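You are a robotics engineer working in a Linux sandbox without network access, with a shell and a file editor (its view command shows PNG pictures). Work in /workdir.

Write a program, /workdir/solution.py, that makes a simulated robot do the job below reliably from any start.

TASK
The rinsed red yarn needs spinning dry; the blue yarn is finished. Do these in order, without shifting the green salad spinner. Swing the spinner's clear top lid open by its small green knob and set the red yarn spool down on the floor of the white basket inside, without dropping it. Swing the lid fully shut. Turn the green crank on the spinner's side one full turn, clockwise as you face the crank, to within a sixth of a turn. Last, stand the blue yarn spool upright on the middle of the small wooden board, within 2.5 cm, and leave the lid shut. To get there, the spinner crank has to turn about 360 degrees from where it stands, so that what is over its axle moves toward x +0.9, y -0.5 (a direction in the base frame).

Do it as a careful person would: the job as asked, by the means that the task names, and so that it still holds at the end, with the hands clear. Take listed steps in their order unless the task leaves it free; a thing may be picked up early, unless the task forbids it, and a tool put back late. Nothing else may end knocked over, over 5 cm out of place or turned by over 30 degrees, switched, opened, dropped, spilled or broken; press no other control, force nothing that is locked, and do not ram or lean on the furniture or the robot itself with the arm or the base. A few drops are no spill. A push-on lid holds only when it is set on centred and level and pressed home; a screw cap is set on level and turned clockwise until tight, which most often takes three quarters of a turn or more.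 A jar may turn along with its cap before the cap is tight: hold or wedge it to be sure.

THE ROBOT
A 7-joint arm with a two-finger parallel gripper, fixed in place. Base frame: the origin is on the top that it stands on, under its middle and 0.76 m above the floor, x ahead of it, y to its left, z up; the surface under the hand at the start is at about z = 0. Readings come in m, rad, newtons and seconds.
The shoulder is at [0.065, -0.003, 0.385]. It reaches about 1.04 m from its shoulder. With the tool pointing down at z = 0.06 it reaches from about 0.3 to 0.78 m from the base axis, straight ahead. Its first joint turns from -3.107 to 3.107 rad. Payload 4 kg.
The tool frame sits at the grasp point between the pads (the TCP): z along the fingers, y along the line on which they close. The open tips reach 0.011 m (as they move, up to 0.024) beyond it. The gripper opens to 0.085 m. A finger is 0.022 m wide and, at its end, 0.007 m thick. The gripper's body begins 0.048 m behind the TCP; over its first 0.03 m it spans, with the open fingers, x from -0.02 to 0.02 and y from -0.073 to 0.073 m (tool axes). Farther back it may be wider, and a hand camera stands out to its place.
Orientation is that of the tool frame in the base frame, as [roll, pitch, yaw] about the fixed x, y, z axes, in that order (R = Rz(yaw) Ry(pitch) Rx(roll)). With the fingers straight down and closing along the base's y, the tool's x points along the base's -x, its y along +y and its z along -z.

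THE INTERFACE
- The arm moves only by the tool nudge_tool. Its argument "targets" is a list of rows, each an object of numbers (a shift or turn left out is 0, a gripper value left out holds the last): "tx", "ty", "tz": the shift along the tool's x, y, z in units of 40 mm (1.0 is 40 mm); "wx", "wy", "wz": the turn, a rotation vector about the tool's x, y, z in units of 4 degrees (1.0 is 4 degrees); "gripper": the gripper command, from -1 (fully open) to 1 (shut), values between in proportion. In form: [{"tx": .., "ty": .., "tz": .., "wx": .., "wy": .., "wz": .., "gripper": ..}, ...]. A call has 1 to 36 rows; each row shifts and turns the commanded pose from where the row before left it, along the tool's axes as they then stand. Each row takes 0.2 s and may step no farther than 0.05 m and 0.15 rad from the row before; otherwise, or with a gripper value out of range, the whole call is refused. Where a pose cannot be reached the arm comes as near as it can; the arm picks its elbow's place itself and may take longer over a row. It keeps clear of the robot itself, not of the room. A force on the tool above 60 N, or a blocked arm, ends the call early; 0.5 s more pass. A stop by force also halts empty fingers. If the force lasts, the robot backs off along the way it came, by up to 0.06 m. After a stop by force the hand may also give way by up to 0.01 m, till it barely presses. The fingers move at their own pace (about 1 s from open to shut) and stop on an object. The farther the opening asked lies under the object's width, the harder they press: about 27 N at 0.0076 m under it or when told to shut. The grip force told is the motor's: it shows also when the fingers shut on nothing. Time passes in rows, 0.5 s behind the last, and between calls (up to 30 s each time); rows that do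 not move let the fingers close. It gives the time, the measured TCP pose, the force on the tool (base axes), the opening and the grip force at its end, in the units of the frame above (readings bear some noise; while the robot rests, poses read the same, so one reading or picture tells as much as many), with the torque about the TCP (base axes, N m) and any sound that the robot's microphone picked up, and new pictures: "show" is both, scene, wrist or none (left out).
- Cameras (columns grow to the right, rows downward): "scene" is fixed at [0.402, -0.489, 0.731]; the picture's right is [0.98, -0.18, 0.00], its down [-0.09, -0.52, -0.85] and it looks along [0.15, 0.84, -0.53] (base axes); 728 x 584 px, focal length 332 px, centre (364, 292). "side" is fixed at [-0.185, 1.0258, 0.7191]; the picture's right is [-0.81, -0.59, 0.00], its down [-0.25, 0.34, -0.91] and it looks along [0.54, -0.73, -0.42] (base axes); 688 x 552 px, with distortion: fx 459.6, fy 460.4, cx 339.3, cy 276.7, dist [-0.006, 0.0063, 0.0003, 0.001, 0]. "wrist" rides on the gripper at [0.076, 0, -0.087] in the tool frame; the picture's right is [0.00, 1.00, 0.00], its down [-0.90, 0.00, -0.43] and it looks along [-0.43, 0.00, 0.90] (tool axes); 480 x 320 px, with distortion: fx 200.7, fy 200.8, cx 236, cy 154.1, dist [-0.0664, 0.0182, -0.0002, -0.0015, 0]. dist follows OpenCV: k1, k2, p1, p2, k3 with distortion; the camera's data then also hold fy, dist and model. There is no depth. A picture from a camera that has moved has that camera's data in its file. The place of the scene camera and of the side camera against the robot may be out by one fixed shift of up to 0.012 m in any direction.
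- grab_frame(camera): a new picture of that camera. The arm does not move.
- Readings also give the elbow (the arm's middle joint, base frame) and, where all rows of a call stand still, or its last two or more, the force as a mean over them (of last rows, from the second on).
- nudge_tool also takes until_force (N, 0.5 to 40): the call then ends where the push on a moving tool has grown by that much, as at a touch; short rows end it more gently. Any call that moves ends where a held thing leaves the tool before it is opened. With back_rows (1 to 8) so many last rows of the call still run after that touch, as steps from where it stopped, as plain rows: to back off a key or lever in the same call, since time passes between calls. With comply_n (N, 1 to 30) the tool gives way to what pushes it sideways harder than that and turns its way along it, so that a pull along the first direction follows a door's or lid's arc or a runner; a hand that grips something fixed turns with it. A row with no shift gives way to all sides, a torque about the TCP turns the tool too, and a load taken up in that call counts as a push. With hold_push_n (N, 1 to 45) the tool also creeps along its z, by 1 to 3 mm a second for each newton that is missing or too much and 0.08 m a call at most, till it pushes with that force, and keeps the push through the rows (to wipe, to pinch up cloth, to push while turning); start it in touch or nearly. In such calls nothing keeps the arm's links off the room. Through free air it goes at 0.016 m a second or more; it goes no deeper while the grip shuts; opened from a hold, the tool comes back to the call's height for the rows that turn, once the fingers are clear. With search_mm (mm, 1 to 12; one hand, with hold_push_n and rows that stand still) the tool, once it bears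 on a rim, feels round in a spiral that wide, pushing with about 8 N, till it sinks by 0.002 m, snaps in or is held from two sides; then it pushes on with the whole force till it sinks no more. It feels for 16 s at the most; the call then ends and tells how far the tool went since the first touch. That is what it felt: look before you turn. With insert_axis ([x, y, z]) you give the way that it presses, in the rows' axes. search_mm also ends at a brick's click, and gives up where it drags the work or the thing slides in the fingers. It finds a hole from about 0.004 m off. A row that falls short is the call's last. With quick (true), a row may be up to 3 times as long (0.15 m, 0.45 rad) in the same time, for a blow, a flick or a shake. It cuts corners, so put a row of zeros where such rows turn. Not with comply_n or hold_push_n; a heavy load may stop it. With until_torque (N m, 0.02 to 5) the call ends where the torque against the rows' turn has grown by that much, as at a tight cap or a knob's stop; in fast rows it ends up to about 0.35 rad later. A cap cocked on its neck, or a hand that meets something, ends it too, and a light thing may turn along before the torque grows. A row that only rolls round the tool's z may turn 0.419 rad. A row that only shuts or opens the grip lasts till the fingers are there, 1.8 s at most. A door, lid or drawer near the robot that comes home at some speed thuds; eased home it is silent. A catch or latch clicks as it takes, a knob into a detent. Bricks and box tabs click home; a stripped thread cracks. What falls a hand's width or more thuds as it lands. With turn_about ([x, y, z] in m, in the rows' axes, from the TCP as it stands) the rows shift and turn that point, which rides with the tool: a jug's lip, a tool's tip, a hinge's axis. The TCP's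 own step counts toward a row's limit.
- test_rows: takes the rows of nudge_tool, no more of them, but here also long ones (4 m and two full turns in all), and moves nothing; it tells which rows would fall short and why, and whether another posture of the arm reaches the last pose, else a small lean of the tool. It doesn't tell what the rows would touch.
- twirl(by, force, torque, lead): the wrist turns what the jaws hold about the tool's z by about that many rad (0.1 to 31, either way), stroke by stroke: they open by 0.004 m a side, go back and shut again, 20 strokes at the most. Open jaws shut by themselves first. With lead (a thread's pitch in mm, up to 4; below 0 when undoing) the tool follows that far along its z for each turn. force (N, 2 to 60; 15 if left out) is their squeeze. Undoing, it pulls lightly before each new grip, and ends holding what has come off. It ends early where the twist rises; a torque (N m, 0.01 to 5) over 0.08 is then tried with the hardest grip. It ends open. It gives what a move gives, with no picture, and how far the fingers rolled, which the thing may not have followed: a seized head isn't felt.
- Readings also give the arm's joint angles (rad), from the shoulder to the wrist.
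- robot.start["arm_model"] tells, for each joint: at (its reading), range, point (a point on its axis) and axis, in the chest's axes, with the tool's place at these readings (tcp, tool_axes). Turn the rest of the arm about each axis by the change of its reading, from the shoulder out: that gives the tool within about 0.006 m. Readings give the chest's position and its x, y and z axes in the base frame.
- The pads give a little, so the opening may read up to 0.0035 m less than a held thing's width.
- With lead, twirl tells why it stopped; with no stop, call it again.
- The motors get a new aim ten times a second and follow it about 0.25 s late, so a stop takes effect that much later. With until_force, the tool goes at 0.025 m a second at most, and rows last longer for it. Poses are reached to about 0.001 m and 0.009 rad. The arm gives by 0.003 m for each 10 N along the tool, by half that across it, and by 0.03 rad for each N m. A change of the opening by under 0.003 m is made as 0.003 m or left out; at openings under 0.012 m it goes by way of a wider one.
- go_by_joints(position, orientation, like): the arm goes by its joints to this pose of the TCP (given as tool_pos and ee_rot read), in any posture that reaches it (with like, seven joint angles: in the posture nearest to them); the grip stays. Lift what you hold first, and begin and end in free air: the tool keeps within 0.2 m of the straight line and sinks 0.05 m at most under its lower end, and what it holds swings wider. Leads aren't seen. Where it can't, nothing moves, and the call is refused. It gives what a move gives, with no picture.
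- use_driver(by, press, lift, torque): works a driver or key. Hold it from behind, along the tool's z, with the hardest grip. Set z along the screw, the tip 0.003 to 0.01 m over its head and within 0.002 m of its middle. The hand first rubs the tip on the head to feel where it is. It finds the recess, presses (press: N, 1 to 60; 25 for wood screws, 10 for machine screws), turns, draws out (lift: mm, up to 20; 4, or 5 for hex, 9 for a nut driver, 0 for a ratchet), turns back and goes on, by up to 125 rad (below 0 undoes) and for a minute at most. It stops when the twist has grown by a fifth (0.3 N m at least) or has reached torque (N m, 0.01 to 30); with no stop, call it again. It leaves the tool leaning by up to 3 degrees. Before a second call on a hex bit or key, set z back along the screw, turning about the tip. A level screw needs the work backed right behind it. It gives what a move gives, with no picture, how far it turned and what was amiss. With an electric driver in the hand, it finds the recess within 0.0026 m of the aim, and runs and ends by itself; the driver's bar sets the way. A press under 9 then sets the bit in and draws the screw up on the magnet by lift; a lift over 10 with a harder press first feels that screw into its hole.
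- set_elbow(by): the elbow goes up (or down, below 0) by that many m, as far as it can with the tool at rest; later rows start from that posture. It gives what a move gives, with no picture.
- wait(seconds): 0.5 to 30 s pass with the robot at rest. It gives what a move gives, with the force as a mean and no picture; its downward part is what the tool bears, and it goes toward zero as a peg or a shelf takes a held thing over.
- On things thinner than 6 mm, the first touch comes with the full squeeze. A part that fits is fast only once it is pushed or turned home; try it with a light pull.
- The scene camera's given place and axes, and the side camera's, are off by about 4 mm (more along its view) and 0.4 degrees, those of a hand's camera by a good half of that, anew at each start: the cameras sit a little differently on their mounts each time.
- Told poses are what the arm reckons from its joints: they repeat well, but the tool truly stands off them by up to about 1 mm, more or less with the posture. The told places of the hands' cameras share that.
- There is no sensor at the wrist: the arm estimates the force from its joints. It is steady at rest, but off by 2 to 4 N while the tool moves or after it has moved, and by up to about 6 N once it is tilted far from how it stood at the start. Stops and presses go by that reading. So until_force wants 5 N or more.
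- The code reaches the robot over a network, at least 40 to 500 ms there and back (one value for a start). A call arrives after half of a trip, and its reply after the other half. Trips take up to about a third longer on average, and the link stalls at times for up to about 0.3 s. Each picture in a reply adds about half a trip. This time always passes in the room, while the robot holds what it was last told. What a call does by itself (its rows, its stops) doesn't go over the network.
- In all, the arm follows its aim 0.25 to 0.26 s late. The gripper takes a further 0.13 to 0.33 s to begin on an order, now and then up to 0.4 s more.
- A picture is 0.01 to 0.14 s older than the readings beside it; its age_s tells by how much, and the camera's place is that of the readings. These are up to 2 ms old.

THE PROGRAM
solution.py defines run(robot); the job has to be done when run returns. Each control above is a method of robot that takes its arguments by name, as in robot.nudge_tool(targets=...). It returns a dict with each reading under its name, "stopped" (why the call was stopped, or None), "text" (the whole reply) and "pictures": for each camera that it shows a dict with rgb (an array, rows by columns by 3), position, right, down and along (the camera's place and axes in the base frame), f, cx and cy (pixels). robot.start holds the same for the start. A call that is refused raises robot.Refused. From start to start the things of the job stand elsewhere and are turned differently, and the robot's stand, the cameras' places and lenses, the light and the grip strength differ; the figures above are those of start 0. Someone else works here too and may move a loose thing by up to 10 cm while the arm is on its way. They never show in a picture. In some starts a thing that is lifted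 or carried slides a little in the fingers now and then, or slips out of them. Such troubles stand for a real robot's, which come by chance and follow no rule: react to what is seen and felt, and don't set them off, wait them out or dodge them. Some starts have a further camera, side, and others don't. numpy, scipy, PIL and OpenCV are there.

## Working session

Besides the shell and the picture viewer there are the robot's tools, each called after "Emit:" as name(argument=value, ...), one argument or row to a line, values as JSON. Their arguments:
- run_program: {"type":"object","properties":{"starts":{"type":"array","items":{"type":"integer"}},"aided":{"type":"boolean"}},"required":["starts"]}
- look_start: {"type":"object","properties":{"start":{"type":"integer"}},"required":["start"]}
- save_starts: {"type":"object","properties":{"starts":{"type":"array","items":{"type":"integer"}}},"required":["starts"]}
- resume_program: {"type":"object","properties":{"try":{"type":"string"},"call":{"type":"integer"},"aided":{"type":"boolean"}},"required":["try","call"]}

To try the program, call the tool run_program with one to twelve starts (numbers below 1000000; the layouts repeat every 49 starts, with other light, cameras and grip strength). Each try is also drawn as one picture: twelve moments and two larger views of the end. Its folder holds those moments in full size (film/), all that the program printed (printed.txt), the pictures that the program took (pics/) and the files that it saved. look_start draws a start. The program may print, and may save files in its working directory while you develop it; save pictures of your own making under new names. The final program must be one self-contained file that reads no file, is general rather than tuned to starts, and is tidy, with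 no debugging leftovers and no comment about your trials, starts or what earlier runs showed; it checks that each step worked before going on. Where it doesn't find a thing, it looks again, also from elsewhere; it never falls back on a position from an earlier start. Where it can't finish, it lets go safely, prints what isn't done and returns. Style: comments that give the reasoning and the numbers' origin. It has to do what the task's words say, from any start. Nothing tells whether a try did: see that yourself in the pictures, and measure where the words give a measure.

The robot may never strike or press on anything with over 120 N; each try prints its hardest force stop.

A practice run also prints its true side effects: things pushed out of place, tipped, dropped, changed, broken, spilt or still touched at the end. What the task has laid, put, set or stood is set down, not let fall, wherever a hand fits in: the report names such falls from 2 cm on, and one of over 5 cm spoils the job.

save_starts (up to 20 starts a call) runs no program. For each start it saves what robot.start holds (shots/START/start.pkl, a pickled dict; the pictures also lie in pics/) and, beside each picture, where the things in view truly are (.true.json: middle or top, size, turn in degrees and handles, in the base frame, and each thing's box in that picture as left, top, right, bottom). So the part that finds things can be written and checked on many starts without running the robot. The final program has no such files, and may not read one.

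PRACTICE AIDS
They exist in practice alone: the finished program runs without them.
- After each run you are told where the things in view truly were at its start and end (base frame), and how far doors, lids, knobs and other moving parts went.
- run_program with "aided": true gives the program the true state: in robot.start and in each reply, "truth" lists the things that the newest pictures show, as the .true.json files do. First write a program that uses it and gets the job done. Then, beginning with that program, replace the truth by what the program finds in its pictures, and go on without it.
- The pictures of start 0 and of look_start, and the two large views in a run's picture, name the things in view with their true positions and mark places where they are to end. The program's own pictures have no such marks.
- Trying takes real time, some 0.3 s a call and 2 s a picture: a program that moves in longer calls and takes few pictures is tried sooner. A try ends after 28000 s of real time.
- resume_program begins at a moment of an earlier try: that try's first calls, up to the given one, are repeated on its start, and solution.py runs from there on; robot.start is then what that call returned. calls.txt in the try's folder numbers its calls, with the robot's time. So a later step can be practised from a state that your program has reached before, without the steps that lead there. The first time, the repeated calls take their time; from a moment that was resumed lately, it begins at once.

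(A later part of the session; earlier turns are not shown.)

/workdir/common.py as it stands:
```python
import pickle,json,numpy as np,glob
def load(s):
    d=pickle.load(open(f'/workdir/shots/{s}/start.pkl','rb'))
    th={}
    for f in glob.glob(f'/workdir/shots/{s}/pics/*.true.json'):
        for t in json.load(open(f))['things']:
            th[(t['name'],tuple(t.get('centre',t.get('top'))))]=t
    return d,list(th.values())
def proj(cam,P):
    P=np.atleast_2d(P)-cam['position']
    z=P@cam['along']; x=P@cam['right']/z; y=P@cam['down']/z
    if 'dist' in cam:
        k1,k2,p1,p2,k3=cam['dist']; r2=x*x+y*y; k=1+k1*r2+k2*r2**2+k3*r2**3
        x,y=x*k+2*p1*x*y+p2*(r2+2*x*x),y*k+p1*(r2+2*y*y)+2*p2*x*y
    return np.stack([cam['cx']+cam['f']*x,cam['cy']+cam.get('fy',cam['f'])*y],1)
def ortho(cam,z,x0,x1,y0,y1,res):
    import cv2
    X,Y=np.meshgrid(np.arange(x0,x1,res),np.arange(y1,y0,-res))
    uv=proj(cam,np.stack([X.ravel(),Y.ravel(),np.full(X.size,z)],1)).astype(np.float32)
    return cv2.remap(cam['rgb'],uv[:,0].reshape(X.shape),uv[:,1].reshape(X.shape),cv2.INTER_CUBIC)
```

```bash
cd /workdir && cat src/p2_plan.py
```

```text
# ------------------------------------------------------------------- model of the arm and table

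def finger_tip(opening):
    """How far the tips reach past the TCP: they swing on links 0.0575 long as they close."""
    return 0.011 + np.sqrt(0.0575 ** 2 - (0.037 - (FULL_OPENING - opening) / 2) ** 2) - 0.044


def hand_spheres(opening):
    """Spheres (x, y, z, radius) in the tool frame that cover the hand, as the pictures show it."""
    face, tip = opening / 2, finger_tip(opening)
    inner, outer = np.array([face + 0.007, tip - 0.044]), np.array([face + 0.026, tip - 0.051])
    root, knuckle = np.array([0.013, -0.078]), np.array([0.060, -0.080])
    links = (inner, outer, (inner + root) / 2, (outer + knuckle) / 2, knuckle)
    finger = np.array([(x, face + 0.0065, tip - back, 0.0065) for back in (0.006, 0.018, 0.031)
                       for x in (-0.005, 0.005)]
                      + [(x, y, z, 0.009) for y, z in links for x in (-0.011, 0.011)])
    body = ([(0, y, -0.068, 0.020) for y in (-0.01, 0.01)]                      # palm
            + [(0, y, -0.090, 0.021) for y in (-0.025, 0.025)]
            + [(x, 0, -0.115, 0.015) for x in (-0.025, 0.025)]
            + [(0, 0, z, 0.043) for z in (-0.14, -0.175, -0.21, -0.25)]         # wrist
            + [(0, 0, -0.31, 0.058)]
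            + [(-0.046, 0, z, 0.019) for z in (-0.096, -0.118)]                 # box on the back
            + [(0.085, 0, -0.104, 0.025), (0.052, 0, -0.122, 0.012)]            # camera, stalk
            + [(0.070, y, -0.163, 0.023) for y in (-0.028, 0, 0.028)])          # sensor housing
    return np.vstack([finger, finger * [1, -1, 1, 1], body])


class Arm:
    """The arm's kinematics, and how its controller shares a motion among the seven joints."""

    # The limits lie inside the real ones, and keep off the stretched elbow and the straight wrist,
    # where joints race.
    LOW = np.array([-2.6, -1.2, -2.4, 0.22, -2.85, 0.15, -2.92])
    HIGH = np.array([2.6, 2.1, 2.4, 2.48, 2.85, 2.0, 2.92])
    # Spheres that cover the links in the pictures: how far along each link, and the radius.
    UPPER = np.array([(0.3, 0.05), (0.45, 0.05), (0.6, 0.052), (0.75, 0.055), (0.88, 0.062)])
    FORE = np.array([(0, 0.07), (0.2, 0.056), (0.4, 0.05), (0.6, 0.048), (0.8, 0.052)])
    LEVER = np.array([0.7, 0.7, 0.3, 0.5, 0.25, 0.35, 0.12])       # m that the hand goes per rad

    def __init__(self, start):
        model = start["arm_model"]
        self.at, self.tool = np.array(model["at"]), tool_pose(start)
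        self.points = np.array(model["point"]) + start["chest position"]
        self.axes = np.array(model["axis"]) / norm(model["axis"])[:, None]
        self.twists = shift(self.points) @ [cross_matrix(a) for a in self.axes] @ shift(-self.points)
        shoulder, elbow, wrist = self.points[1::2]
        self.shoulder = np.array([*self.points[0, :2], shoulder[2]])
        self.lengths = norm(np.diff([shoulder, elbow, wrist, origin(self.tool)], axis=0))
        self.upper = shoulder + self.UPPER[:, :1] * (elbow - shoulder)
        self.fore = elbow + self.FORE[:, :1] * (wrist - elbow)

    def moves(self, q):
        """How each link has moved from where it was at the start."""
        angle = (q - self.at)[..., None, None]
        moves = np.eye(4) + np.sin(angle) * self.twists + (1 - np.cos(angle)) * (self.twists @ self.twists)
        for joint in range(1, 7):
            moves[..., joint, :, :] = moves[..., joint - 1, :, :] @ moves[..., joint, :, :]
        return moves

    def pose(self, q):
        return self.moves(q)[..., 6, :, :] @ self.tool

    def step(self, q, goal):
        """Like the controller, goes towards the goal by the least motion of the joints."""
        moves = self.moves(q)
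        tool = moves[..., 6, :, :] @ self.tool
        axes = (moves[..., :3, :3] @ self.axes[..., None])[..., 0]
        arms = origin(tool)[..., None, :] - place(moves, self.points[:, None])[..., 0, :]
        rates = np.concatenate([np.cross(axes, arms), axes], -1)
        miss = np.concatenate([origin(goal) - origin(tool),
                               np.cross(tool[..., :3, :3], goal[..., :3, :3], axis=-2).sum(-1) / 2], -1)
        damped = np.swapaxes(rates, -1, -2) @ rates + 1e-5 * np.eye(6)
        return q + np.clip((rates @ np.linalg.solve(damped, miss[..., None]))[..., 0], -0.6, 0.6)

    def follow(self, q, poses):
        """The postures through which rows along these poses (... x steps x 4 x 4) lead."""
        way = []
        for goal in np.moveaxis(poses, -3, 0):
            q = self.step(self.step(q, goal), goal)
            # Out of reach, the elbow's angle goes on below zero, so that the search can find back.
            way.append(q - np.eye(7)[3] * self.overreach(goal)[..., None])
        return np.stack(way, -2)

    def wrist(self, pose):
        return origin(pose) - self.lengths[2] * pose[..., :3, 2] - self.shoulder

    def overreach(self, pose):
        return (norm(self.wrist(pose)) > self.lengths[:2].sum()) * 4 * norm(self.wrist(pose))

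    def posture(self, pose, q3):
        """Joint angles for tool poses, with the elbow swung aside by joint 3.

        The closed form leaves out the links' small sideways offsets; follow makes up for them.
        """
        (upper, fore, _), wrist = self.lengths, self.wrist(pose)
        q4 = np.arccos(np.clip((norm(wrist) ** 2 - upper ** 2 - fore ** 2) / (2 * upper * fore), -1, 0.98))
        out, radius = fore * np.sin(q4), norm(wrist[..., :2])
        aside = np.arcsin(np.clip(out * np.sin(q3) / radius, -1, 1))
        q1 = np.arctan2(wrist[..., 1], wrist[..., 0]) + aside
        q2 = (np.arctan2(radius * np.cos(aside), wrist[..., 2])
              - np.arctan2(out * np.cos(q3), upper + fore * np.cos(q4)))
        rest = turn(Y, -q4) @ turn(Z, q3) @ turn(Y, -q2) @ turn(Z, -q1) @ pose
        q5 = -np.arctan2(rest[..., 1, 2], rest[..., 0, 2])
        q6 = np.arccos(np.clip(rest[..., 2, 2], -1, 1))
        q7 = np.arctan2(rest[..., 2, 1], rest[..., 2, 0])
        q = np.stack([q1, q2, q3 + 0 * q1, q4, q5, q6, q7], -1)
        return self.follow(q, pose[..., None, :, :])[..., 0, :]


BLOCKED = 100.0


def tightness(room):
    """Sums what it costs to have this much room: under 1 each while there is any, else BLOCKED."""
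    return np.where(room > 0, np.exp(-abs(room)), BLOCKED * (1 - room)).sum(-1)


class World:
    """What is known to stand on the table, and what it costs the arm to come near it."""

    def __init__(self, arm):
        self.arm = arm
        self.things = {}            # poses of "spinner", "red spool", "blue spool" and "board"
        self.lid = self.crank = 0.0

    @property
    def spinner(self):
        return self.things["spinner"]

    @property
    def table(self):
        return origin(self.spinner)[2]

    def distances(self, points, lid, crank):
        """Signed distances of points (N x M x 3) from each thing and each part of the spinner."""
        found = {}
        for name, pose in self.things.items():
            p = local(pose, points)
            if name == "board":
                found[name] = from_box(p, *((-h, h) for h in BOARD_HALF), (0, BOARD_TOP))
            elif name != "spinner":
                found[name] = from_cylinder(p, SPOOL_RADIUS, -SPOOL_HALF, SPOOL_HALF)
            else:
                on_lid, on_handle = local(swing(HINGE, lid), p), local(handle_pose(crank), p)
                found.update(
                    table=p[..., 2],
                    bowl=np.maximum(from_cylinder(p, WALL_RADIUS, 0, RIM_HEIGHT),
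                                    -from_cylinder(p, BASKET_RADIUS, BASKET_FLOOR, 1)),
                    mat=from_box(p, (-0.135, 0.135), (-0.135, 0.135), (0, 0.012)),
                    hinge=from_box(p, (-0.03, 0.03), (0.12, 0.141), (0.2, LID_TOP)),
                    gear=from_box(p, (0.11, 0.141), (-0.025, 0.025), (0.072, 0.114)),
                    lid=from_cylinder(on_lid, WALL_RADIUS, RIM_HEIGHT, LID_TOP),
                    knob=from_cylinder(on_lid - KNOB_END, KNOB_RADIUS, -KNOB_LENGTH, 0),
                    crank=from_box(on_handle, (-0.077, 0.01), (-0.012, 0.012), (-0.077, -0.063)),
                    handle=from_cylinder(on_handle, HANDLE_RADIUS, -HANDLE_LENGTH, 0))
        return found

    def gaps(self, q, lid, crank, held, opening=FULL_OPENING, skip=None):
        """The room between the arm, with the spool held at its pose in the hand, and each thing."""
        arm, hand = self.arm, hand_spheres(opening)
        moves = arm.moves(q)
        tool = moves[:, 6] @ arm.tool
        points = [place(moves[:, 2], arm.upper), place(moves[:, 3], arm.fore), place(tool, hand[:, :3])]
        radii = np.r_[arm.UPPER[:, 1], arm.FORE[:, 1], hand[:, 3]]
        if held is not None:
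            rims = np.vstack([ring(SPOOL_RADIUS - 0.006, z, 8) for z in (-0.039, 0, 0.039)])
            points, radii = points + [place(tool @ held, rims)], np.r_[radii, [0.007] * len(rims)]
        points = np.concatenate(points, 1)
        found = self.distances(points, lid, crank)
        found.pop(skip, None)
        # The robot's own plate, mast and column, placed from the shoulder as the pictures show.
        p, on_links = points - arm.shoulder, np.arange(len(radii)) < 10
        found.update(plate=from_box(p, (-0.15, 0.06), (-0.135, 0.215), (-0.307, -0.285)),
                     mast=from_cylinder(p - [-0.11, 0.165, 0], 0.028, -0.3, 0.8),
                     column=from_cylinder(p, 0.07, -0.4, 0.07) + on_links)
        # The links' places are less sure than the hand's, so their room counts for less.
        return np.stack([((d - radii) * np.where(on_links, 0.5, 1)).min(1) for d in found.values()], 1)

    def cost(self, q, berth=0.007, lid=None, crank=None, held=None, **state):
        """Cost of postures (ways x steps x 7); it rises within berth of things and near limits."""
        cost = tightness(np.minimum(q - self.arm.LOW, self.arm.HIGH - q) / 0.1)
        # Only ways within the limits are worth the test for collisions; the others rank behind.
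        good = np.broadcast_to((cost < BLOCKED).all(-1, keepdims=True), cost.shape)
        lid = np.broadcast_to(self.lid if lid is None else lid, cost.shape)[good]
        crank = np.broadcast_to(self.crank if crank is None else crank, cost.shape)[good]
        if held is not None:
            held = np.broadcast_to(held, cost.shape + (4, 4))[good]
        cost[good] += tightness(self.gaps(q[good], lid, crank, held, **state) / berth)
        return np.where(good, cost, cost + 5 * BLOCKED)

    def way_cost(self, q, *legs):
        """Cost of ways from the postures q along legs, each given as (poses, state of things)."""
        total = 0
        for poses, state in legs:
            way = self.arm.follow(q, poses)
            cost, q = self.cost(way, **state), way[:, -1]
            flips = (abs(np.diff(way, axis=1)) > 0.9).any((1, 2))
            total += (cost.max(1) + cost.mean(1)) / 2 + BLOCKED * (flips | (cost.max(1) > BLOCKED))
        return total

    def route(self, start, goal, **state):
        """Postures from one to another, with straight legs between that give things a wide berth.

        They are picked among random ones.  Only the legs that lie on the shortest way so far are
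        tested, until that way consists of tested legs alone.
        """
        random, lever = np.random.default_rng(0), self.arm.LEVER

        def cost(q):
            return self.cost(q[:, None], 0.03, **state)

        # The arm may have come to rest in touch with something, and has to be let out of that.
        limit = BLOCKED + cost(start[None]).max()
        for count in (100, 300):
            along = np.clip(random.uniform(-0.5, 1.5, (count, 1)), 0, 1)
            nodes = random.normal(start + along * (goal - start),
                                  random.uniform(0.02, 0.25, (count, 1)) / lever.clip(0.4))
            nodes = np.vstack([start, goal, nodes[cost(nodes)[:, 0].argsort()[:count // 3]]])
            lengths, nearness = norm((nodes[:, None] - nodes) * lever), cost(nodes).clip(0, 3)
            weights, tested = (lengths + 0.05) * (1 + nearness + nearness.T), set()
            while True:
                total, before = dijkstra(weights, indices=1, return_predecessors=True)
                if np.isinf(total[0]):
                    break
                path = [0]
                while path[-1] != 1:
                    path.append(before[path[-1]])
                untested = set(zip(path, path[1:])) - tested
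                if not untested:
                    return nodes[path]
                for i, j in untested:
                    leg = cost(np.linspace(nodes[i], nodes[j], 3 + int(lengths[i, j] / 0.015)))
                    factor = 1 + 3 * leg.mean() if leg.max() < limit else np.inf
                    weights[i, j] = weights[j, i] = (lengths[i, j] + 0.05) * factor
                    tested.update([(i, j), (j, i)])
        raise Unfinished("there is no free way for the arm")
```

```bash
cd /workdir && cat src/p3_ways.py src/p5_hand.py
```

```text
# ------------------------------------------------------------------------------ ways of the hand

# The lid falls back from under 82 degrees and has its stop at 95.
LID_OPEN, LID_STAYS = 92 * DEG, 84 * DEG
# Openings with which the fingers pass over knob and handle: 12 and 7 mm to spare on each side.
KNOB_PASS, HANDLE_PASS = 0.050, 0.036
# How far back the fingers begin and end their way to knob or handle, and to a spool.
PART_BACK, SPOOL_BACK = 0.055, 0.10
ANY_ANGLE, ELBOW_SWING = (-np.pi, np.pi), (-1.3, 1.3)


def grasp(roll, tilt, height, depth):
    """The tool on a cylinder along z: rolled about it and tilted about the closing line.

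    The point at height on the cylinder's axis lies between the pads, depth past the TCP.
    """
    return slide(Z, height) @ turn(Z, roll) @ DOWN @ turn(Y, tilt) @ slide(Z, -depth)


def back(pose, length):
    return pose @ slide(Z, -np.asarray(length))


def above(pose, height):
    return slide(Z, height) @ pose


def best(cost, what, *bounds):
    """The cheapest free way; where the first search finds a tight one or none, it tries harder."""
    choice, total = search(cost, *zip(*bounds))
    if total > 5:
        choice, total = min((choice, total), search(cost, *zip(*bounds), 5), key=lambda r: r[1])
    if total >= BLOCKED:
        raise Unfinished(f"the arm has no room to {what}")
    return choice


class Planner:
    """Chooses grips and viewpoints.  Each plan comes with the posture in which it begins."""

    def __init__(self, world, now):
        self.world, self.arm, self.now = world, world.arm, now

    def begin(self, poses, q3):
        """Postures for a column of poses, and the cost of going there and of the elbow's swing."""
        q = self.arm.posture(poses, q3)[:, 0]
        return q, 0.3 * norm((q - self.now) * self.arm.LEVER) + 0.3 * q3[:, 0] ** 2

    def stroke_cost(self, stroke, q3, hinge, angles, part, width, passing):
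        """Cost of reaching a part, swinging it through the angles, and withdrawing from it."""
        stroke, steps = self.world.spinner @ stroke, np.linspace(0, PART_BACK, 3)
        q, cost = self.begin(back(stroke[:, :1], PART_BACK), q3)
        return cost + self.world.way_cost(
            q, (back(stroke[:, :1], steps[::-1]), {"opening": passing, "skip": part}),
            (stroke, {"opening": width, "skip": part, hinge: angles}),
            (back(stroke[:, -1:], steps), {"opening": passing, "skip": part, hinge: angles[:, -1:]}))

    def with_posture(self, stroke, q3):
        return stroke, self.arm.posture(back(self.world.spinner @ stroke[0], PART_BACK), q3)

    def lid(self, opening_it):
        """Tool poses in the spinner's frame that swing the lid by its knob, and the end angle.

        The arm cannot always follow the lid through a quarter turn, so the knob may pivot between
        the pads; that loads the spinner and is kept small.
        """
        def stroke(roll, first, last, height, goal, count):
            share = np.linspace(0, 1, count)
            angles = self.world.lid + (goal - self.world.lid) * share
            # With the knob 0.013 past the TCP, the pads' corners stay off the lid at any tilt.
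            hold = grasp(roll, first + (last - first) * share, height, 0.013)
            return knob_pose(angles) @ hold, angles

        def cost(q3, roll, first, last, height, goal):
            poses, angles = stroke(roll, first, last, height, goal, 8)
            liking = (abs(last - first) + 0.2 * (first ** 2 + last ** 2)
                      + ((height + 0.006) / 0.003) ** 2 + ((goals[1] - goal) / 0.05) ** 2)
            return liking[:, 0] + self.stroke_cost(poses, q3, "lid", angles, "knob",
                                                   2 * KNOB_RADIUS, KNOB_PASS)

        goals = (LID_STAYS + 2 * DEG, LID_OPEN) if opening_it else (0, 0)
        q3, *choice = best(cost, "swing the lid", ELBOW_SWING, ANY_ANGLE, (-1.8, 1.8), (-1.8, 1.8),
                           (-0.006, 0), goals)
        return *self.with_posture(stroke(*choice, 36)[0], q3), choice[-1]

    def crank(self, left):
        """Tool poses in the spinner's frame for one stroke of the crank, and the end angle.

        The handle does not spin on its pin, so the hand turns with it and then takes a new grip.
        """
        def stroke(roll, tilt, height, sweep, count):
            angles = self.world.crank + sweep * np.linspace(0, 1, count)
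            return handle_pose(angles) @ grasp(roll, tilt, height, 0.012), angles

        def cost(q3, roll, tilt, height, sweep):
            poses, angles = stroke(roll, tilt, height, sweep, 5)
            liking = 3 * (longest - sweep) + 0.4 * ((height + 0.02) / 0.015) ** 2
            return liking[:, 0] + self.stroke_cost(poses, q3, "crank", angles, "handle",
                                                   2 * HANDLE_RADIUS, HANDLE_PASS)

        # Past 60 degrees, an error in the axle's place would pull the spinner by more than that.
        longest = min(left, 60 * DEG)
        q3, *choice = best(cost, "turn the crank", ELBOW_SWING, ANY_ANGLE, (-2.4, 2.4), (-0.03, 0),
                           (min(left, 8 * DEG), longest))
        poses, angles = stroke(*choice, 3 + int(choice[-1] / (4 * DEG)))
        return *self.with_posture(poses, q3), angles[-1]

    def put_cost(self, name, stand, held, q3, *put):
        pose = stand.pose(held, *put)
        q, cost = self.begin(above(pose, stand.lift), q3)
        holding = {"opening": 2 * SPOOL_RADIUS, "held": held, "skip": name}
        return cost + 0.4 * (put[1] ** 2 + put[2] ** 2)[:, 0] + self.world.way_cost(
            q, (above(pose, np.linspace(stand.lift, 0.015, 5)), holding),
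            (back(pose, np.linspace(0, SPOOL_BACK, 4)), {"skip": name}))

    def pick(self, name, stand):
        """The tool's pose on a spool, such that the same hold can set it upright on its stand."""
        def hold(flip, roll, tilt, height):
            # Either end of a spool that lies on its side may become its top.
            spool = self.world.things[name] @ turn(X, np.pi * (flip > 0)) @ turn(Z, roll)
            tool = grasp(0, tilt, height, 0.003)
            return spool @ tool, np.linalg.inv(tool)

        def cost(q3, flip, roll, tilt, height, *put):
            pose, held = hold(flip, roll, tilt, height)
            q, total = self.begin(back(pose, SPOOL_BACK), q3)
            total += self.world.way_cost(
                q, (back(pose, np.linspace(SPOOL_BACK, 0, 4)), {"skip": name}),
                (above(pose, np.array([0.04, 0.08])), {"skip": name}))
            liking = 1.2 * tilt ** 2 + ((height - 0.025) / 0.012) ** 2
            return total + liking[:, 0] + self.put_cost(name, stand, held, *put)

        lying = abs(self.world.things[name][2, 2]) < 0.5
        q3, *choice = best(cost, f"carry the {name}", ELBOW_SWING, (-1, lying), ANY_ANGLE,
                           (-1.3, 1.3), (0.012, 0.032), ELBOW_SWING, ANY_ANGLE, (-1, 1), (-1, 1))
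        pose, held = hold(*choice[:4])
        return pose, self.arm.posture(back(pose, SPOOL_BACK), q3), held

    def put(self, name, stand, held):
        q3, *choice = best(lambda *put: self.put_cost(name, stand, held, *put),
                           f"set the {name} down", ELBOW_SWING, ANY_ANGLE, (-1, 1), (-1, 1))
        pose = stand.pose(held, *choice)
        return pose, self.arm.posture(above(pose, stand.lift), q3)

    def look(self, mount, target, distance, earlier=(), **state):
        """A pose from which the wrist camera sees the target, unlike the earlier poses."""
        # The fingers fill the lower part of the picture, and a held spool its middle too.
        above_centre = (25 if "held" in state else 12) * DEG

        def tool(azimuth, slant, roll, reach):
            camera = (shift(target) @ turn(Z, azimuth) @ turn(Y, slant) @ turn(Z, roll) @ DOWN
                      @ slide(Z, -reach) @ turn(X, -above_centre))
            return camera @ np.linalg.inv(mount)

        def cost(q3, azimuth, slant, roll, reach):
            pose = tool(azimuth, slant, roll, reach)
            q, total = self.begin(pose, q3)
            sight = target + np.linspace(0.1, 1, 12)[:, None] * (origin(pose @ mount) - target)
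            bowl = self.world.distances(sight, self.world.lid, self.world.crank)["bowl"].min(1)
            liking = ((reach - distance) / 0.08) ** 2 + ((slant - 25 * DEG) / 0.35) ** 2
            for other in earlier:
                total += 3 * np.exp(-norm(between(other, pose[:, 0])[:, 3:]) ** 2 / 1.5)
            return (total + (liking + self.world.cost(q[:, None], 0.03, **state))[:, 0]
                    + 3 * np.exp(-np.maximum(bowl, -0.02) / 0.02))

        q3, *choice = best(cost, "look", ELBOW_SWING, ANY_ANGLE, (0, 1), ANY_ANGLE,
                           (distance - 0.05, distance + 0.25))
        return tool(*choice), self.arm.posture(tool(*choice), q3)


class Stand:
    """Where a spool is to stand: a point, the leeway about it, and how high the way in starts."""

    def __init__(self, point, leeway, lift):
        self.point, self.leeway, self.lift = point, leeway, lift

    def pose(self, held, roll, dx, dy):
        middle = self.point + SPOOL_HALF * Z + self.leeway * np.stack([dx, dy, 0 * dx], -1)
        return shift(middle) @ turn(Z, roll) @ np.linalg.inv(held)


# ---------------------------------------------------------------------------- moving the robot

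class Hand:
    """The robot's controls in terms of tool poses."""

    ROW_UNITS = np.array([0.04] * 3 + [4 * DEG] * 3)
    ROW_KEYS = ("tx", "ty", "tz", "wx", "wy", "wz")

    def __init__(self, robot):
        self.robot = robot
        self.take(robot.start)

    def take(self, reply):
        self.reply, self.opening = reply, reply["opening"]
        self.pose, self.q = tool_pose(reply), np.array(reply["joint angles"])

    def arrived(self, goal):
        miss = between(self.pose, goal)
        return not self.reply["stopped"] and norm(miss[:3]) < 0.012 and norm(miss[3:]) < 0.08

    def follow(self, poses, step, start=None, **options):
        """Goes through the poses in rows of at most step m; tells whether it got to their end.

        Rows count from the robot's last aim.  In free air that is the measured pose; where a grip
        may have bent the arm, it has to be given as start.
        """
        way = [self.pose if start is None else start]
        for pose in poses:
            six = between(way[-1], pose)
            count = max(norm(six[:3]) / step, norm(six[3:]) / min(7 * step, 0.14))
            way.extend(line(way[-1], pose, 2 + int(count))[1:])
        rows = between(np.array(way[:-1]), np.array(way[1:])) / self.ROW_UNITS
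        rows = [dict(zip(self.ROW_KEYS, row)) for row in rows.tolist()]
        for first in range(0, len(rows), 36):
            self.take(self.robot.nudge_tool(targets=rows[first:first + 36], **options))
            if not self.arrived(way[min(first + 36, len(rows))]):
                return False
        return True

    def grip(self, opening):
        command = float(np.clip(1 - 2 * opening / FULL_OPENING, -1, 1))
        self.take(self.robot.nudge_tool(targets=[{"gripper": command}]))

    def holds(self, width, slack=0.0035):
        """The pads give by up to 0.0035; on nothing the fingers go on to the opening asked."""
        return width - slack < self.opening < width + 0.003

    def go(self, arm, postures, goal):
        """Goes straight in joint space through the postures, to end at the goal pose.

        Unlike rows, this decides where the elbow goes.  In pieces of 0.6 rad the tool strays
        too little from a straight line for the robot to take another way.
        """
        way = np.vstack([np.linspace(a, b, 2 + int(abs(b - a)[:6].max() / 0.6))[1:]
                         for a, b in zip(postures, postures[1:])])
        for q, pose in zip(way, [*arm.pose(way[:-1]), goal]):
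            angles = Rotation.from_matrix(pose[:3, :3]).as_euler("xyz")
            self.take(self.robot.go_by_joints(position=origin(pose).tolist(),
                                              orientation=angles.tolist(), like=q.tolist()))
            if not self.arrived(pose):
                return False
        return True

    def pictures(self, *cameras):
        return {name: self.robot.grab_frame(camera=name)["pictures"][name] for name in cameras}
```

```bash
cd /workdir && cat dev/aided1.py dev/lib.py dev/t_plan1.py
```

```text
import pickle, time
np.set_printoptions(precision=4,suppress=True,linewidth=200)
class Spy:
    def __init__(s,robot):
        s.r=robot; s.start=robot.start; s.Refused=robot.Refused; s.n=0; s.arm=Arm(robot.start); s.shots=[]; s.tag='start'; s.log=open('log.txt','w')
        s.truth={}; s.note(robot.start,'start',{})
    def note(s,d,name,k):
        if 'tool_pos' not in d:
            d={**s.last,**d,'text':''}
        s.last=d
        q=np.array(d['joint angles']); want=None
        if 'like' in k: want=np.array(k['like'])
        if 'targets' in k and len(k['targets'])>1 and not d['stopped']:
            T=s.T; P=[]
            for r in k['targets']: T=T@twist(np.array([r.get(a,0) for a in Hand.ROW_KEYS])*Hand.ROW_UNITS); P.append(T)
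            want=s.arm.follow(s.q,np.array(P))[-1]
        el=lambda q:place(s.arm.moves(q)[2],s.arm.points[3:4])[0]
        e=0 if want is None else norm(el(want)-el(q)); s.q=q; s.T=tool_pose(d)
        if 'position' in k: extra0=np.round(1000*(np.array(d['tool_pos'])-k['position']),1)
        else: extra0=''
        extra=[l for l in d['text'].split('\n') if l.split(':')[0] not in ('t','tool_pos','ee_rot','ft_force','wrist_torque','opening','finger_force','joint angles','elbow','chest position','chest axes','mean force') and not l.startswith('joints allow')]
        if name!='grab_frame': print(s.n,s.tag,name[:5],len(k.get('targets',[])),'t',d['t'],d['tool_pos'],'F',d['ft_force'],'T',d['wrist_torque'],'op',d['opening'],d['finger_force'],'q',d['joint angles'],'elb %.3f'%e,extra0,d['stopped'] or '',extra or '',file=s.log,flush=True)
        if d.get('pictures'): s.shots.append((s.n,s.tag,d))
    def __getattr__(s,name):
        f=getattr(s.r,name)
        def call(**k):
            d=f(**k); s.n+=1; s.note(d,name,k); return d
        return call
def run(robot):
    robot=Spy(robot)
    try: go(robot)
    finally:
        pickle.dump([(n,t,{k:({c:{a:b for a,b in p.items() if a!='rgb'} for c,p in v.items()} if k=='pictures' else v) for k,v in d.items()}) for n,t,d in robot.shots],open('shots.pkl','wb'))
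def go(robot):
    hand=Hand(robot); w=World(Arm(robot.start)); c=robot.start['pictures']['wrist']
    cam=shift(c['position']); cam[:3,:3]=np.array([c['right'],c['down'],c['along']]).T
    mount=np.linalg.inv(hand.pose)@cam; cams=list(robot.start['pictures'])
    def P(*a): print(*a); print('#',*a,file=robot.log,flush=True)
    def update(th,pics,first=False):
        lid=[t for t in th if t['name']=='spinner lid']; cr=[t for t in th if t['name']=='spinner crank']
        if lid and cr:
            lid,cr=lid[0],cr[0]; la,ca=lid['now']*DEG,cr['now']*DEG
            A=np.array([HINGE,origin(knob_pose(la)@slide(Z,-.012)),[.142,0,0],origin(handle_pose(ca)@slide(Z,-.0295))])[:,:2]@[1,1j]
            B=np.array([lid['pivot'],lid['handles'][0],cr['pivot'],cr['handles'][0]])[:,:2]@[1,1j]
            yaw=np.angle(((B-B.mean())*(A-A.mean()).conj()).sum()); o=B.mean()-np.exp(1j*yaw)*A.mean()
            w.things['spinner']=shift([o.real,o.imag,lid['pivot'][2]-.244])@turn(Z,yaw); w.lid,w.crank=la,ca
        sp=[t for t in th if t['name']=='yarn spool']
        if first:
            def redness(t):
                r=0
                for c in pics.values():
                    p=np.array(t['centre'])-c['position']; u=(c['cx']+c['f']*p@c['right']/(p@c['along']),c['cy']+c['f']*p@c['down']/(p@c['along']))
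                    if 0<=u[0]<c['rgb'].shape[1] and 0<=u[1]<c['rgb'].shape[0]: px=c['rgb'][int(u[1]),int(u[0])].astype(float); r+=px[0]-px[1]
                return r
            sp.sort(key=redness); w.things['blue spool']=shift(sp[0]['centre']); w.things['red spool']=shift(sp[1]['centre'])
        else:
            for t in sp:
                near=[n for n in ('red spool','blue spool') if n in w.things and norm(origin(w.things[n])-t['centre'])<.13]
                if near:
                    n=min(near,key=lambda n:norm(origin(w.things[n])-t['centre']))
                    if norm(origin(w.things[n])-t['centre'])>.006: P('moved',n,origin(w.things[n]),t['centre'],t['tilt'])
                    w.things[n]=shift(t['centre'])
        for b in th:
            if b['name']=='breakfast board':
                if not first and norm(origin(w.things['board'])[:2]-b['centre'][:2])>.006: P('moved board',b['centre'])
                w.things['board']=shift(np.r_[b['centre'][:2],w.table])@turn(Z,(b['yaw']+90)*DEG)
    update(robot.start['truth'],robot.start['pictures'],True); S0=w.spinner
    def state(): e=between(S0,w.spinner); return 'shift %s yaw %.1f lid %.1f crank %.1f'%(np.round(e[:3]*1000,1),e[5]/DEG,w.lid/DEG,w.crank/DEG)
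    def look(tag,*names):
        robot.tag=tag; th={}
        for c in names or cams:
            hand.pictures(c)
            for t in robot.last['truth']: th[t['name'],tuple(t.get('centre',()))]=t
        update(list(th.values()),None)
        print('#',state(),file=robot.log)
    def must(ok,what):
        if not ok: raise Unfinished(what+str(hand.reply['stopped']))
    def travel(goal,q,**k):
        robot.tag='travel'
        must(hand.go(w.arm,w.route(hand.q,q,opening=hand.opening,**k),goal),'travel')
    pl=lambda:Planner(w,hand.q)
    def lid(op):
        st,q,goal=pl().lid(op); hand.grip(KNOB_PASS); travel(back(w.spinner@st[0],PART_BACK),q); look('lid hover','wrist')
        st=w.spinner@st; must(hand.follow(st[:1],.01),'lid in'); hand.grip(.018); must(hand.holds(.026),'knob')
        robot.tag='swing'; must(hand.follow(st[1:],.015,st[0]),'swing'); hand.grip(KNOB_PASS)
        must(hand.follow([back(st[-1],PART_BACK)],.015),'lid out'); w.lid=goal; look('lid after','wrist','scene'); P('lid',state())
    def carry(name,stand):
        hand.grip(.085); travel(*pl().look(mount,origin(w.things[name]),.28)); look('look '+name,'wrist')
        for i in range(3):
            pose,q,held=pl().pick(name,stand()); was=w.things[name]; travel(back(pose,SPOOL_BACK),q); look('hover '+name,'wrist')
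            if norm(origin(was)-origin(w.things[name]))<.003: break
        must(hand.follow([pose],.012),'in'); hand.grip(0); P('grip',hand.opening,np.degrees(np.arccos(-pose[2,2])).round(),origin(held)); del w.things[name]
        must(hand.follow([above(pose,.08)],.015),'lift')
        pose,q=pl().put(name,stand(),held); travel(above(pose,stand().lift),q,held=held); look('over '+name,'wrist')
        tr=[t for t in robot.last['truth'] if t['name']=='yarn spool' and norm(t['centre']-origin(hand.pose))<.08]
        P('in hand',hand.opening,[(local(hand.pose,np.array([t['centre']]))[0]-origin(held),t['tilt']) for t in tr])
        hand.follow([slide(Z,.025)@pose],.015); hand.follow([slide(Z,-.012)@pose],.002,until_force=7)
        P('touch',bool(hand.reply['stopped']),origin(hand.pose)-origin(pose)); w.things[name]=hand.pose@held
        hand.grip(.085); must(hand.follow([back(hand.pose,.1)],.015),'out'); look('put '+name,'wrist'); P(state())
    e=[]
    for i in range(3):
        pose,q=pl().look(mount,origin(w.spinner)+.2*Z,.35,e); e.append(pose); travel(pose,q); look('survey','wrist')
    lid(True)
    carry('red spool',lambda:Stand(origin(w.spinner)+BASKET_FLOOR*Z,.025,.15))
    lid(False)
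    hand.grip(HANDLE_PASS)
    while w.crank<2*np.pi-.1:
        st,q,end=pl().crank(2*np.pi-w.crank); travel(back(w.spinner@st[0],PART_BACK),q); look('crank hover','wrist'); 
        st=w.spinner@st; must(hand.follow(st[:1],.01),'crank in'); hand.grip(.014); must(hand.holds(.022),'handle')
        robot.tag='stroke'; must(hand.follow(st[1:],.012,st[0]),'stroke'); hand.grip(HANDLE_PASS)
        must(hand.follow([back(st[-1],PART_BACK)],.015),'crank out'); w.crank=end
    look('crank after','scene'); P('crank',state())
    carry('blue spool',lambda:Stand(origin(w.things['board'])+BOARD_TOP*Z,0,.08))
import sys,time,glob; sys.path.insert(0,'/workdir'); sys.path.insert(0,'/workdir/dev')
from common import load,proj
from fit0 import pose_truth
for f in sorted(glob.glob('/workdir/src/p*.py')): exec(compile(open(f).read(),f,'exec'))
np.set_printoptions(precision=3,suppress=True,linewidth=200)
def tool_of(d):
    T=shift(d['tool_pos']); T[:3,:3]=Rotation.from_euler('xyz',d['ee_rot']).as_matrix(); return T
def cam_of(c):
    T=shift(c['position']); T[:3,:3]=np.array([c['right'],c['down'],c['along']]).T; return T
def world_of(s):
    d,th=load(s); w=World(Arm(d)); p=pose_truth(th); w.things['spinner']=shift(p[:3])@turn(Z,p[3])
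    sp=[t for t in th if t['name']=='yarn spool']
    def redness(t):
        r=0
        for c in d['pictures'].values():
            u=proj(c,t['centre'])[0].astype(int)
            if 0<=u[0]<c['rgb'].shape[1] and 0<=u[1]<c['rgb'].shape[0]: px=c['rgb'][u[1],u[0]].astype(float); r+=px[0]-px[1]
        return r
    sp.sort(key=redness); w.things['blue spool']=shift(sp[0]['centre']); w.things['red spool']=shift(sp[1]['centre'])
    b=[t for t in th if t['name']=='breakfast board'][0]; w.things['board']=shift(np.r_[b['centre'][:2],w.table])@turn(Z,(b['yaw']+90)*DEG)
    return d,w
from lib import *
_search=search; last=[0]
def search(*a,**k):
    r=_search(*a,**k); last[0]=r; return r
import lib; lib.search=search
def dg(v): return np.round(np.array(v)/DEG).astype(int)
for s in map(int,sys.argv[1:]):
    d,w=world_of(s); T=tool_of(d); mount=np.linalg.inv(T)@cam_of(d['pictures']['wrist']); out=[]; t0=time.time(); Q=np.array(d['joint angles'])
    pl=lambda:Planner(w,Q)
    def go(P,q,then=(),**k):
        global Q
        e=between(P,w.arm.pose(q)); assert norm(e[:3])<.003 and norm(e[3:])<.02,e
        r=w.route(Q,q,**k); Q=q
        for leg in then: Q=w.arm.follow(Q,leg)[-1]
        return len(r)-1
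    def attempt(f):
        try: f()
        except Unfinished as e: out.append('!!!! %s %s %.0f'%(e,last[0][0],last[0][1]))
    def looks():
        e=[]
        for i in range(3):
            P,q=pl().look(mount,origin(w.spinner)+.2*Z,.35,e); e.append(P); out.append('L%.1f/%d'%(last[0][1],go(P,q)))
    def lid(op):
        st,q,goal=pl().lid(op); st=w.spinner@st; c=last[0]
        out.append('lid%s %.1f/%d'%(dg(c[0][[0,1,2,3,5]]),c[1],go(back(st[0],PART_BACK),q,[st,back(st[-1:],PART_BACK)],opening=KNOB_PASS))); w.lid=goal
    def carry(name,stand):
        go(*pl().look(mount,origin(w.things[name]),.25))
        P,q,held=pl().pick(name,stand); c=last[0]; n=go(back(P,SPOOL_BACK),q,[P[None],above(P[None],.08)]); del w.things[name]
        P,q=pl().put(name,stand,held); n2=go(above(P,stand.lift),q,[above(P,np.linspace(stand.lift,0,5)),back(P[None],.1)],held=held,opening=.06); w.things[name]=P@held
        out.append('%s q3 %d tilt %d %.1f/%d/%d'%(name[:3],dg(c[0][0]),dg(c[0][3]),c[1],n,n2))
    def crank():
        o=[]
        try:
          while w.crank<2*np.pi-.05:
            st,q,end=pl().crank(2*np.pi-w.crank); st=w.spinner@st; c=last[0]
            n=go(back(st[0],PART_BACK),q,[st,back(st[-1:],PART_BACK)],opening=HANDLE_PASS); w.crank=end; o.append('%d(%d,%.1f/%d)'%(dg(end),dg(c[0][2]),c[1],n))
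        finally: out.append('\n     crank '+' '.join(o))
    attempt(looks); attempt(lambda:lid(True)); w.lid=max(w.lid,86*DEG)
    attempt(lambda:carry('red spool',Stand(origin(w.spinner)+BASKET_FLOOR*Z,.025,.15))); w.things.pop('red spool',0)
    attempt(lambda:lid(False)); w.lid=0.; attempt(crank)
    attempt(lambda:carry('blue spool',Stand(origin(w.things['board'])+BOARD_TOP*Z,0,.08)))
    print(s,'%.0fs'%(time.time()-t0),' '.join(out),flush=True)
```

```bash
cd /workdir && cat dev/fit0.py dev/fit1.py common.py mont.py; cat shots/3/pics/000_scene.true.json | head -120; cat shots/3/pics/000_wrist.json; ls runs runs/009_start1 runs/009_start1/pics
```

```text
import sys; sys.path.insert(0,'/workdir')
from common import *
import cv2
from scipy.spatial.transform import Rotation as Rot
from scipy.optimize import least_squares
from scipy.ndimage import map_coordinates
from PIL import Image
def loadpic(f):
    j=json.load(open(f.replace('.png','.json')))
    c={k:(np.array(v) if isinstance(v,list) else v) for k,v in j.items()}
    c['rgb']=np.array(Image.open(f).convert('RGB')); return c
def pose_truth(th):
    lid=[t for t in th if t['name']=='spinner lid'][0]
    kn=np.array(lid['handles'][0]); pv=np.array(lid['pivot'])
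    cr=[t for t in th if t['name']=='spinner crank'][0]
    A=np.array([[0,.1355],[0,-.089],[.142,0],[.1875,0],[0,-.003]]);B=np.array([pv[:2],kn[:2],cr['pivot'][:2],cr['handles'][0][:2],lid['centre'][:2]])
    a=(A-A.mean(0))@[1,1j]; b=(B-B.mean(0))@[1,1j]; yaw=np.angle((b*a.conj()).sum())
    c=B.mean(0)@[1,1j]-np.exp(1j*yaw)*(A.mean(0)@[1,1j])
    return np.array([c.real,c.imag,pv[2]-.244,yaw])
def world(pose,P): return P@Rot.from_rotvec([0,0,pose[3]]).as_matrix().T+pose[:3]
def ring(r,z,cx=0,cy=0,n=48):
    a=np.linspace(0,2*np.pi,n,endpoint=False); return np.stack([cx+r*np.cos(a),cy+r*np.sin(a),np.full(n,z)],1)
def box(x0,x1,y0,y1,z0,z1): return np.array([[x,y,z] for x in(x0,x1) for y in(y0,y1) for z in(z0,z1)])
if __name__=='__main__':
    # geometry of the truth itself
    L=[]
    for s in range(36):
        d,th=load(s); p=pose_truth(th); R=Rot.from_rotvec([0,0,p[3]]).as_matrix()
        lid=[t for t in th if t['name']=='spinner lid'][0]; cr=[t for t in th if t['name']=='spinner crank'][0]; b=[t for t in th if t['name']=='spinner basket']
        if not b: continue
        b=b[0]
        L.append((np.array([lid['pivot'],lid['handles'][0],lid['centre'],cr['pivot'],cr['handles'][0],b.get('top',b.get('pivot'))])-p[:3])@R)
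    print(np.round(np.mean(L,0),4),np.round(np.std(L,0),4))
    ims=[]
    for s,c in [(5,'side'),(13,'side'),(2,'side'),(9,'side'),(20,'scene'),(33,'scene')]:
        d,th=load(s); p=pose_truth(th); cam=d['pictures'][c]
        u=proj(cam,p[:3]+[0,0,.13])[0]; h=cam['f']*.21/((p[:3]+[0,0,.13]-cam['position'])@cam['along']); k=300/h
        M=np.array([[k,0,300-k*u[0]],[0,k,300-k*u[1]]]); im=cv2.warpAffine(cam['rgb'],M,(600,600),flags=cv2.INTER_CUBIC)
        def dr(P,col=(255,0,0)):
            for q in proj(cam,world(p,P))@M[:,:2].T+M[:,2]: cv2.circle(im,(int(q[0]),int(q[1])),1,col,-1)
        dr(ring(.125,.25));dr(ring(.125,.1),(255,0,255));dr(ring(.105,.012));dr(ring(.105,.23),(0,0,255));dr(ring(.1,.119),(0,0,255))
        dr(ring(.013,.274,0,-.089,12));dr(ring(.013,.25,0,-.089,12))
        dr(box(-.03,.03,.128,.141,.2,.25));dr(box(.11,.14,-.025,.025,.07,.118));dr(box(-.135,.135,-.135,.135,0,.012),(255,255,0))
        for x in (.158,.217): dr(ring(.011,x,0,.029,12)[:,[2,0,1]])
        ims.append(im)
    Image.fromarray(np.vstack([np.hstack(ims[:3]),np.hstack(ims[3:])])).save('pics/a.png')
from fit0 import *
def green(c):
    r=c['rgb'].astype(np.float32); return cv2.GaussianBlur(r[...,1]-(r[...,0]+r[...,2])/2,(0,0),.6)
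names='kr kz1 hx hy0 hy1 hz0 hz1 gx0 gx1 gy gz0 gz1 cr cx0 cx1 br0 bz0 br1 bz1'.split()
d0=np.array([.013,.274,.03,.128,.141,.205,.25,.115,.14,.025,.07,.118,.011,.158,.218,.105,.012,.125,.105])
def parts(d):
    D=dict(zip(names,d))
    return [np.vstack([ring(D['kr'],.25,0,-.0895,24),ring(D['kr'],D['kz1'],0,-.0895,24)]),
      box(-D['hx'],D['hx'],D['hy0'],D['hy1'],D['hz0'],D['hz1']),
      box(D['gx0'],D['gx1'],-D['gy'],D['gy'],D['gz0'],D['gz1']),
      np.vstack([ring(D['cr'],x,0,.029,24)[:,[2,0,1]] for x in (D['cx0'],D['cx1'])]),
      np.vstack([ring(D['br0'],D['bz0']),ring(D['br1'],D['bz1'])])]
def cproj(cam,P,e):
    c=dict(cam); A=np.array([cam['right'],cam['down'],cam['along']])
    c['position']=cam['position']+e[:3]@A
    A=Rot.from_rotvec(e[3:]).as_matrix().T@A; c['right'],c['down'],c['along']=A
    return proj(c,P)
def edges(cam,V,e,reach):
    uv=cproj(cam,V,e); h=cv2.convexHull(uv.astype(np.float32),returnPoints=False)[:,0]
    i,j=h,np.roll(h,-1); L=np.linalg.norm(uv[j]-uv[i],axis=1); cs=np.r_[0,np.cumsum(L)]
    s=np.linspace(0,cs[-1],int(np.clip(cs[-1]/3,12,60)),endpoint=False); k=np.searchsorted(cs,s,'right')-1; t=((s-cs[k])/L[k])[:,None]
    i,j=i[k],j[k]; p=uv[i]*(1-t)+uv[j]*t; d=(uv[j]-uv[i])/L[k][:,None]; n=np.stack([d[:,1],-d[:,0]],1)
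    o=np.arange(-reach-2,reach+2.01,.5); q=p[:,None]+o[None,:,None]*n[:,None]
    f=map_coordinates(cam['g'],[q[...,1],q[...,0]],order=1,cval=np.nan)
    drop=f[:,2:-6]+f[:,3:-5]-f[:,5:-3]-f[:,6:-2]
    ok=np.isfinite(f).all(1); drop=np.nan_to_num(drop)
    b=drop.argmax(1); ok&=(b>0)&(b<drop.shape[1]-1); b=np.clip(b,1,drop.shape[1]-2); r=np.arange(len(b))
    l,m,rr=drop[r,b-1],drop[r,b],drop[r,b+1]; sub=np.clip(.5*(l-rr)/np.minimum(l-2*m+rr,-1e-6),-1,1)
    ins,out=f[r,b],f[r,b+8]
    ok&=(ins>22)&(out<.45*ins)
    pe=p+n*(o[4]+.5*(b+sub))[:,None]
    return i[ok],j[ok],t[ok],n[ok],pe[ok]
def resid(cam,Vs,e,E):
    out=[]
    for V,(i,j,t,n,pe) in zip(Vs,E):
        if len(i)==0: continue
        uv=cproj(cam,V,e); out.append(((uv[i]*(1-t)+uv[j]*t-pe)*n).sum(1))
    return np.concatenate(out) if out else np.zeros(0)
if __name__=='__main__':
    items=[]
    for s in range(36):
        d,th=load(s); p=pose_truth(th)
        for k,c in d['pictures'].items():
            if k=='wrist': continue
            c['g']=green(c); items.append([c,p,np.zeros(6),s,k])
    dims=d0.copy(); sg=np.array([.01,.01,.01,.007,.007,.007])
    for it,reach in enumerate([8,5,3,2,2,2]):
        H=np.eye(len(dims))/.01**2; g=(d0-dims)/.01**2; rs=[]
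        for I in items:
            c,p,e=I[:3]; Vs=[world(p,v) for v in parts(dims)]
            E=[edges(c,V,e,reach) for V in Vs]
            r=least_squares(lambda e:np.r_[resid(c,Vs,e,E)/.5,e/sg],e,loss='cauchy',x_scale=sg); I[2]=e=r.x
            r0=resid(c,Vs,e,E); rs.append(r0); w=1/(1+(r0/.5)**2)/.25
            Jd=np.stack([(resid(c,[world(p,v) for v in parts(dims+1e-5*np.eye(len(dims))[k])],e,E)-r0)/1e-5 for k in range(len(dims))],1)
            Je=np.stack([(resid(c,Vs,e+1e-5*np.eye(6)[k],E)-r0)/1e-5 for k in range(6)],1)
            Hee=Je.T@(w[:,None]*Je)+np.diag(1/sg**2); Hde=Jd.T@(w[:,None]*Je)
            H+=Jd.T@(w[:,None]*Jd)-Hde@np.linalg.solve(Hee,Hde.T); g-=Jd.T@(w*r0)
        if it>=1: dims=dims+np.linalg.solve(H,g)
        print(np.median(abs(np.concatenate(rs))),dict(zip(names,np.round(dims,4).tolist())))
    print(np.round(np.mean([I[2] for I in items],0),4),np.round(np.std([I[2] for I in items],0),4))
    np.save('/workdir/dev/dims.npy',dims)
import pickle,json,numpy as np,glob
def load(s):
    d=pickle.load(open(f'/workdir/shots/{s}/start.pkl','rb'))
    th={}
    for f in glob.glob(f'/workdir/shots/{s}/pics/*.true.json'):
        for t in json.load(open(f))['things']:
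            th[(t['name'],tuple(t.get('centre',t.get('top'))))]=t
    return d,list(th.values())
def proj(cam,P):
    P=np.atleast_2d(P)-cam['position']
    z=P@cam['along']; x=P@cam['right']/z; y=P@cam['down']/z
    if 'dist' in cam:
        k1,k2,p1,p2,k3=cam['dist']; r2=x*x+y*y; k=1+k1*r2+k2*r2**2+k3*r2**3
        x,y=x*k+2*p1*x*y+p2*(r2+2*x*x),y*k+p1*(r2+2*y*y)+2*p2*x*y
    return np.stack([cam['cx']+cam['f']*x,cam['cy']+cam.get('fy',cam['f'])*y],1)
def ortho(cam,z,x0,x1,y0,y1,res):
    import cv2
    X,Y=np.meshgrid(np.arange(x0,x1,res),np.arange(y1,y0,-res))
    uv=proj(cam,np.stack([X.ravel(),Y.ravel(),np.full(X.size,z)],1)).astype(np.float32)
    return cv2.remap(cam['rgb'],uv[:,0].reshape(X.shape),uv[:,1].reshape(X.shape),cv2.INTER_CUBIC)
import sys
from PIL import Image, ImageDraw
out=sys.argv[1]; cols=int(sys.argv[2]); w=int(sys.argv[3]); fs=sys.argv[4:]
ims=[Image.open(f).convert('RGB') for f in fs]
h=max(int(i.height*w/i.width) for i in ims)
W=Image.new('RGB',(w*cols,h*((len(ims)+cols-1)//cols)))
for i,(im,f) in enumerate(zip(ims,fs)):
    im=im.resize((w,int(im.height*w/im.width)),Image.LANCZOS); ImageDraw.Draw(im).text((2,2),'/'.join(f.split('/')[-3:]),fill=(255,255,0))
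    W.paste(im,((i%cols)*w,(i//cols)*h))
W.save(out)
{"time_s": 0.0, "things": [{"name": "spinner lid", "centre": [0.354, -0.113, 0.246], "handles": [[0.441, -0.122, 0.262]], "moves": "turns", "axis": [-0.1, -0.99, 0.0], "pivot": [0.217, -0.099, 0.244], "now": -0.0, "shut_open": [0.0, 95.0], "box": [338, 227, 417, 272]}, {"name": "yarn spool", "centre": [0.505, 0.184, 0.045], "size": [0.06, 0.06, 0.09], "yaw": 156.0, "tilt": 0, "foot_top_z": [0.0, 0.09], "box": [293, 331, 317, 365]}, {"name": "spinner basket", "top": [0.351, -0.112, 0.119], "size": [0.15, 0.15], "yaw": 84.0}, {"name": "spinner crank", "centre": [0.369, 0.061, 0.045], "handles": [[0.37, 0.075, 0.029]], "moves": "turns", "axis": [-0.1, -0.99, 0.0], "pivot": [0.366, 0.029, 0.094], "now": -0.0, "shut_open": [0.0, 360.0], "box": [352, 307, 366, 341]}, {"name": "yarn spool", "centre": [0.692, 0.109, 0.045], "size": [0.06, 0.06, 0.09], "yaw": 75.0, "tilt": 0, "foot_top_z": [0.0, 0.09], "box": [250, 304, 275, 335]}, {"name": "breakfast board", "centre": [0.66, 0.44, 0.006], "size": [0.11, 0.18, 0.012], "yaw": 89.0, "tilt": 0, "foot_top_z": [0.0, 0.012], "box": [168, 397, 253, 456]}]}{"position": [0.2594, 0.1719, 0.6673], "right": [-0.0013, 1.0, -0.0006], "down": [0.9032, 0.0015, 0.4293], "along": [0.4293, -0.0, -0.9032], "f": 200.7, "cx": 236.0, "cy": 154.1, "fy": 200.8, "dist": [-0.0664, 0.0182, -0.0002, -0.0015, 0], "model": "radial", "age_s": 0.123}runs:
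003_start7
004_start2
005_start2
006_start2
007_start1
007_start2
008_start1
008_start2
009_start1
009_start10
009_start23
009_start31

runs/009_start1:
calls.txt
film
film.png
log.txt
pics
printed.txt
shots.pkl
solution.py

runs/009_start1/pics:
000_scene.json
000_scene.png
000_side.json
000_side.png
000_wrist.json
000_wrist.png
002_wrist.json
002_wrist.png
005_wrist.json
005_wrist.png
008_wrist.json
008_wrist.png
012_wrist.json
012_wrist.png
019_wrist.json
019_wrist.png
020_scene.json
020_scene.png
025_wrist.json
025_wrist.png
029_wrist.json
029_wrist.png
037_wrist.json
037_wrist.png
043_wrist.json
043_wrist.png
054_wrist.json
054_wrist.png
062_wrist.json
062_wrist.png
063_scene.json
063_scene.png
069_wrist.json
069_wrist.png
081_wrist.json
081_wrist.png
094_wrist.json
094_wrist.png
106_wrist.json
106_wrist.png
118_wrist.json
118_wrist.png
129_wrist.json
129_wrist.png
139_wrist.json
139_wrist.png
146_scene.json
146_scene.png
154_wrist.json
154_wrist.png
156_wrist.json
156_wrist.png
164_wrist.json
164_wrist.png
170_wrist.json
170_wrist.png
```

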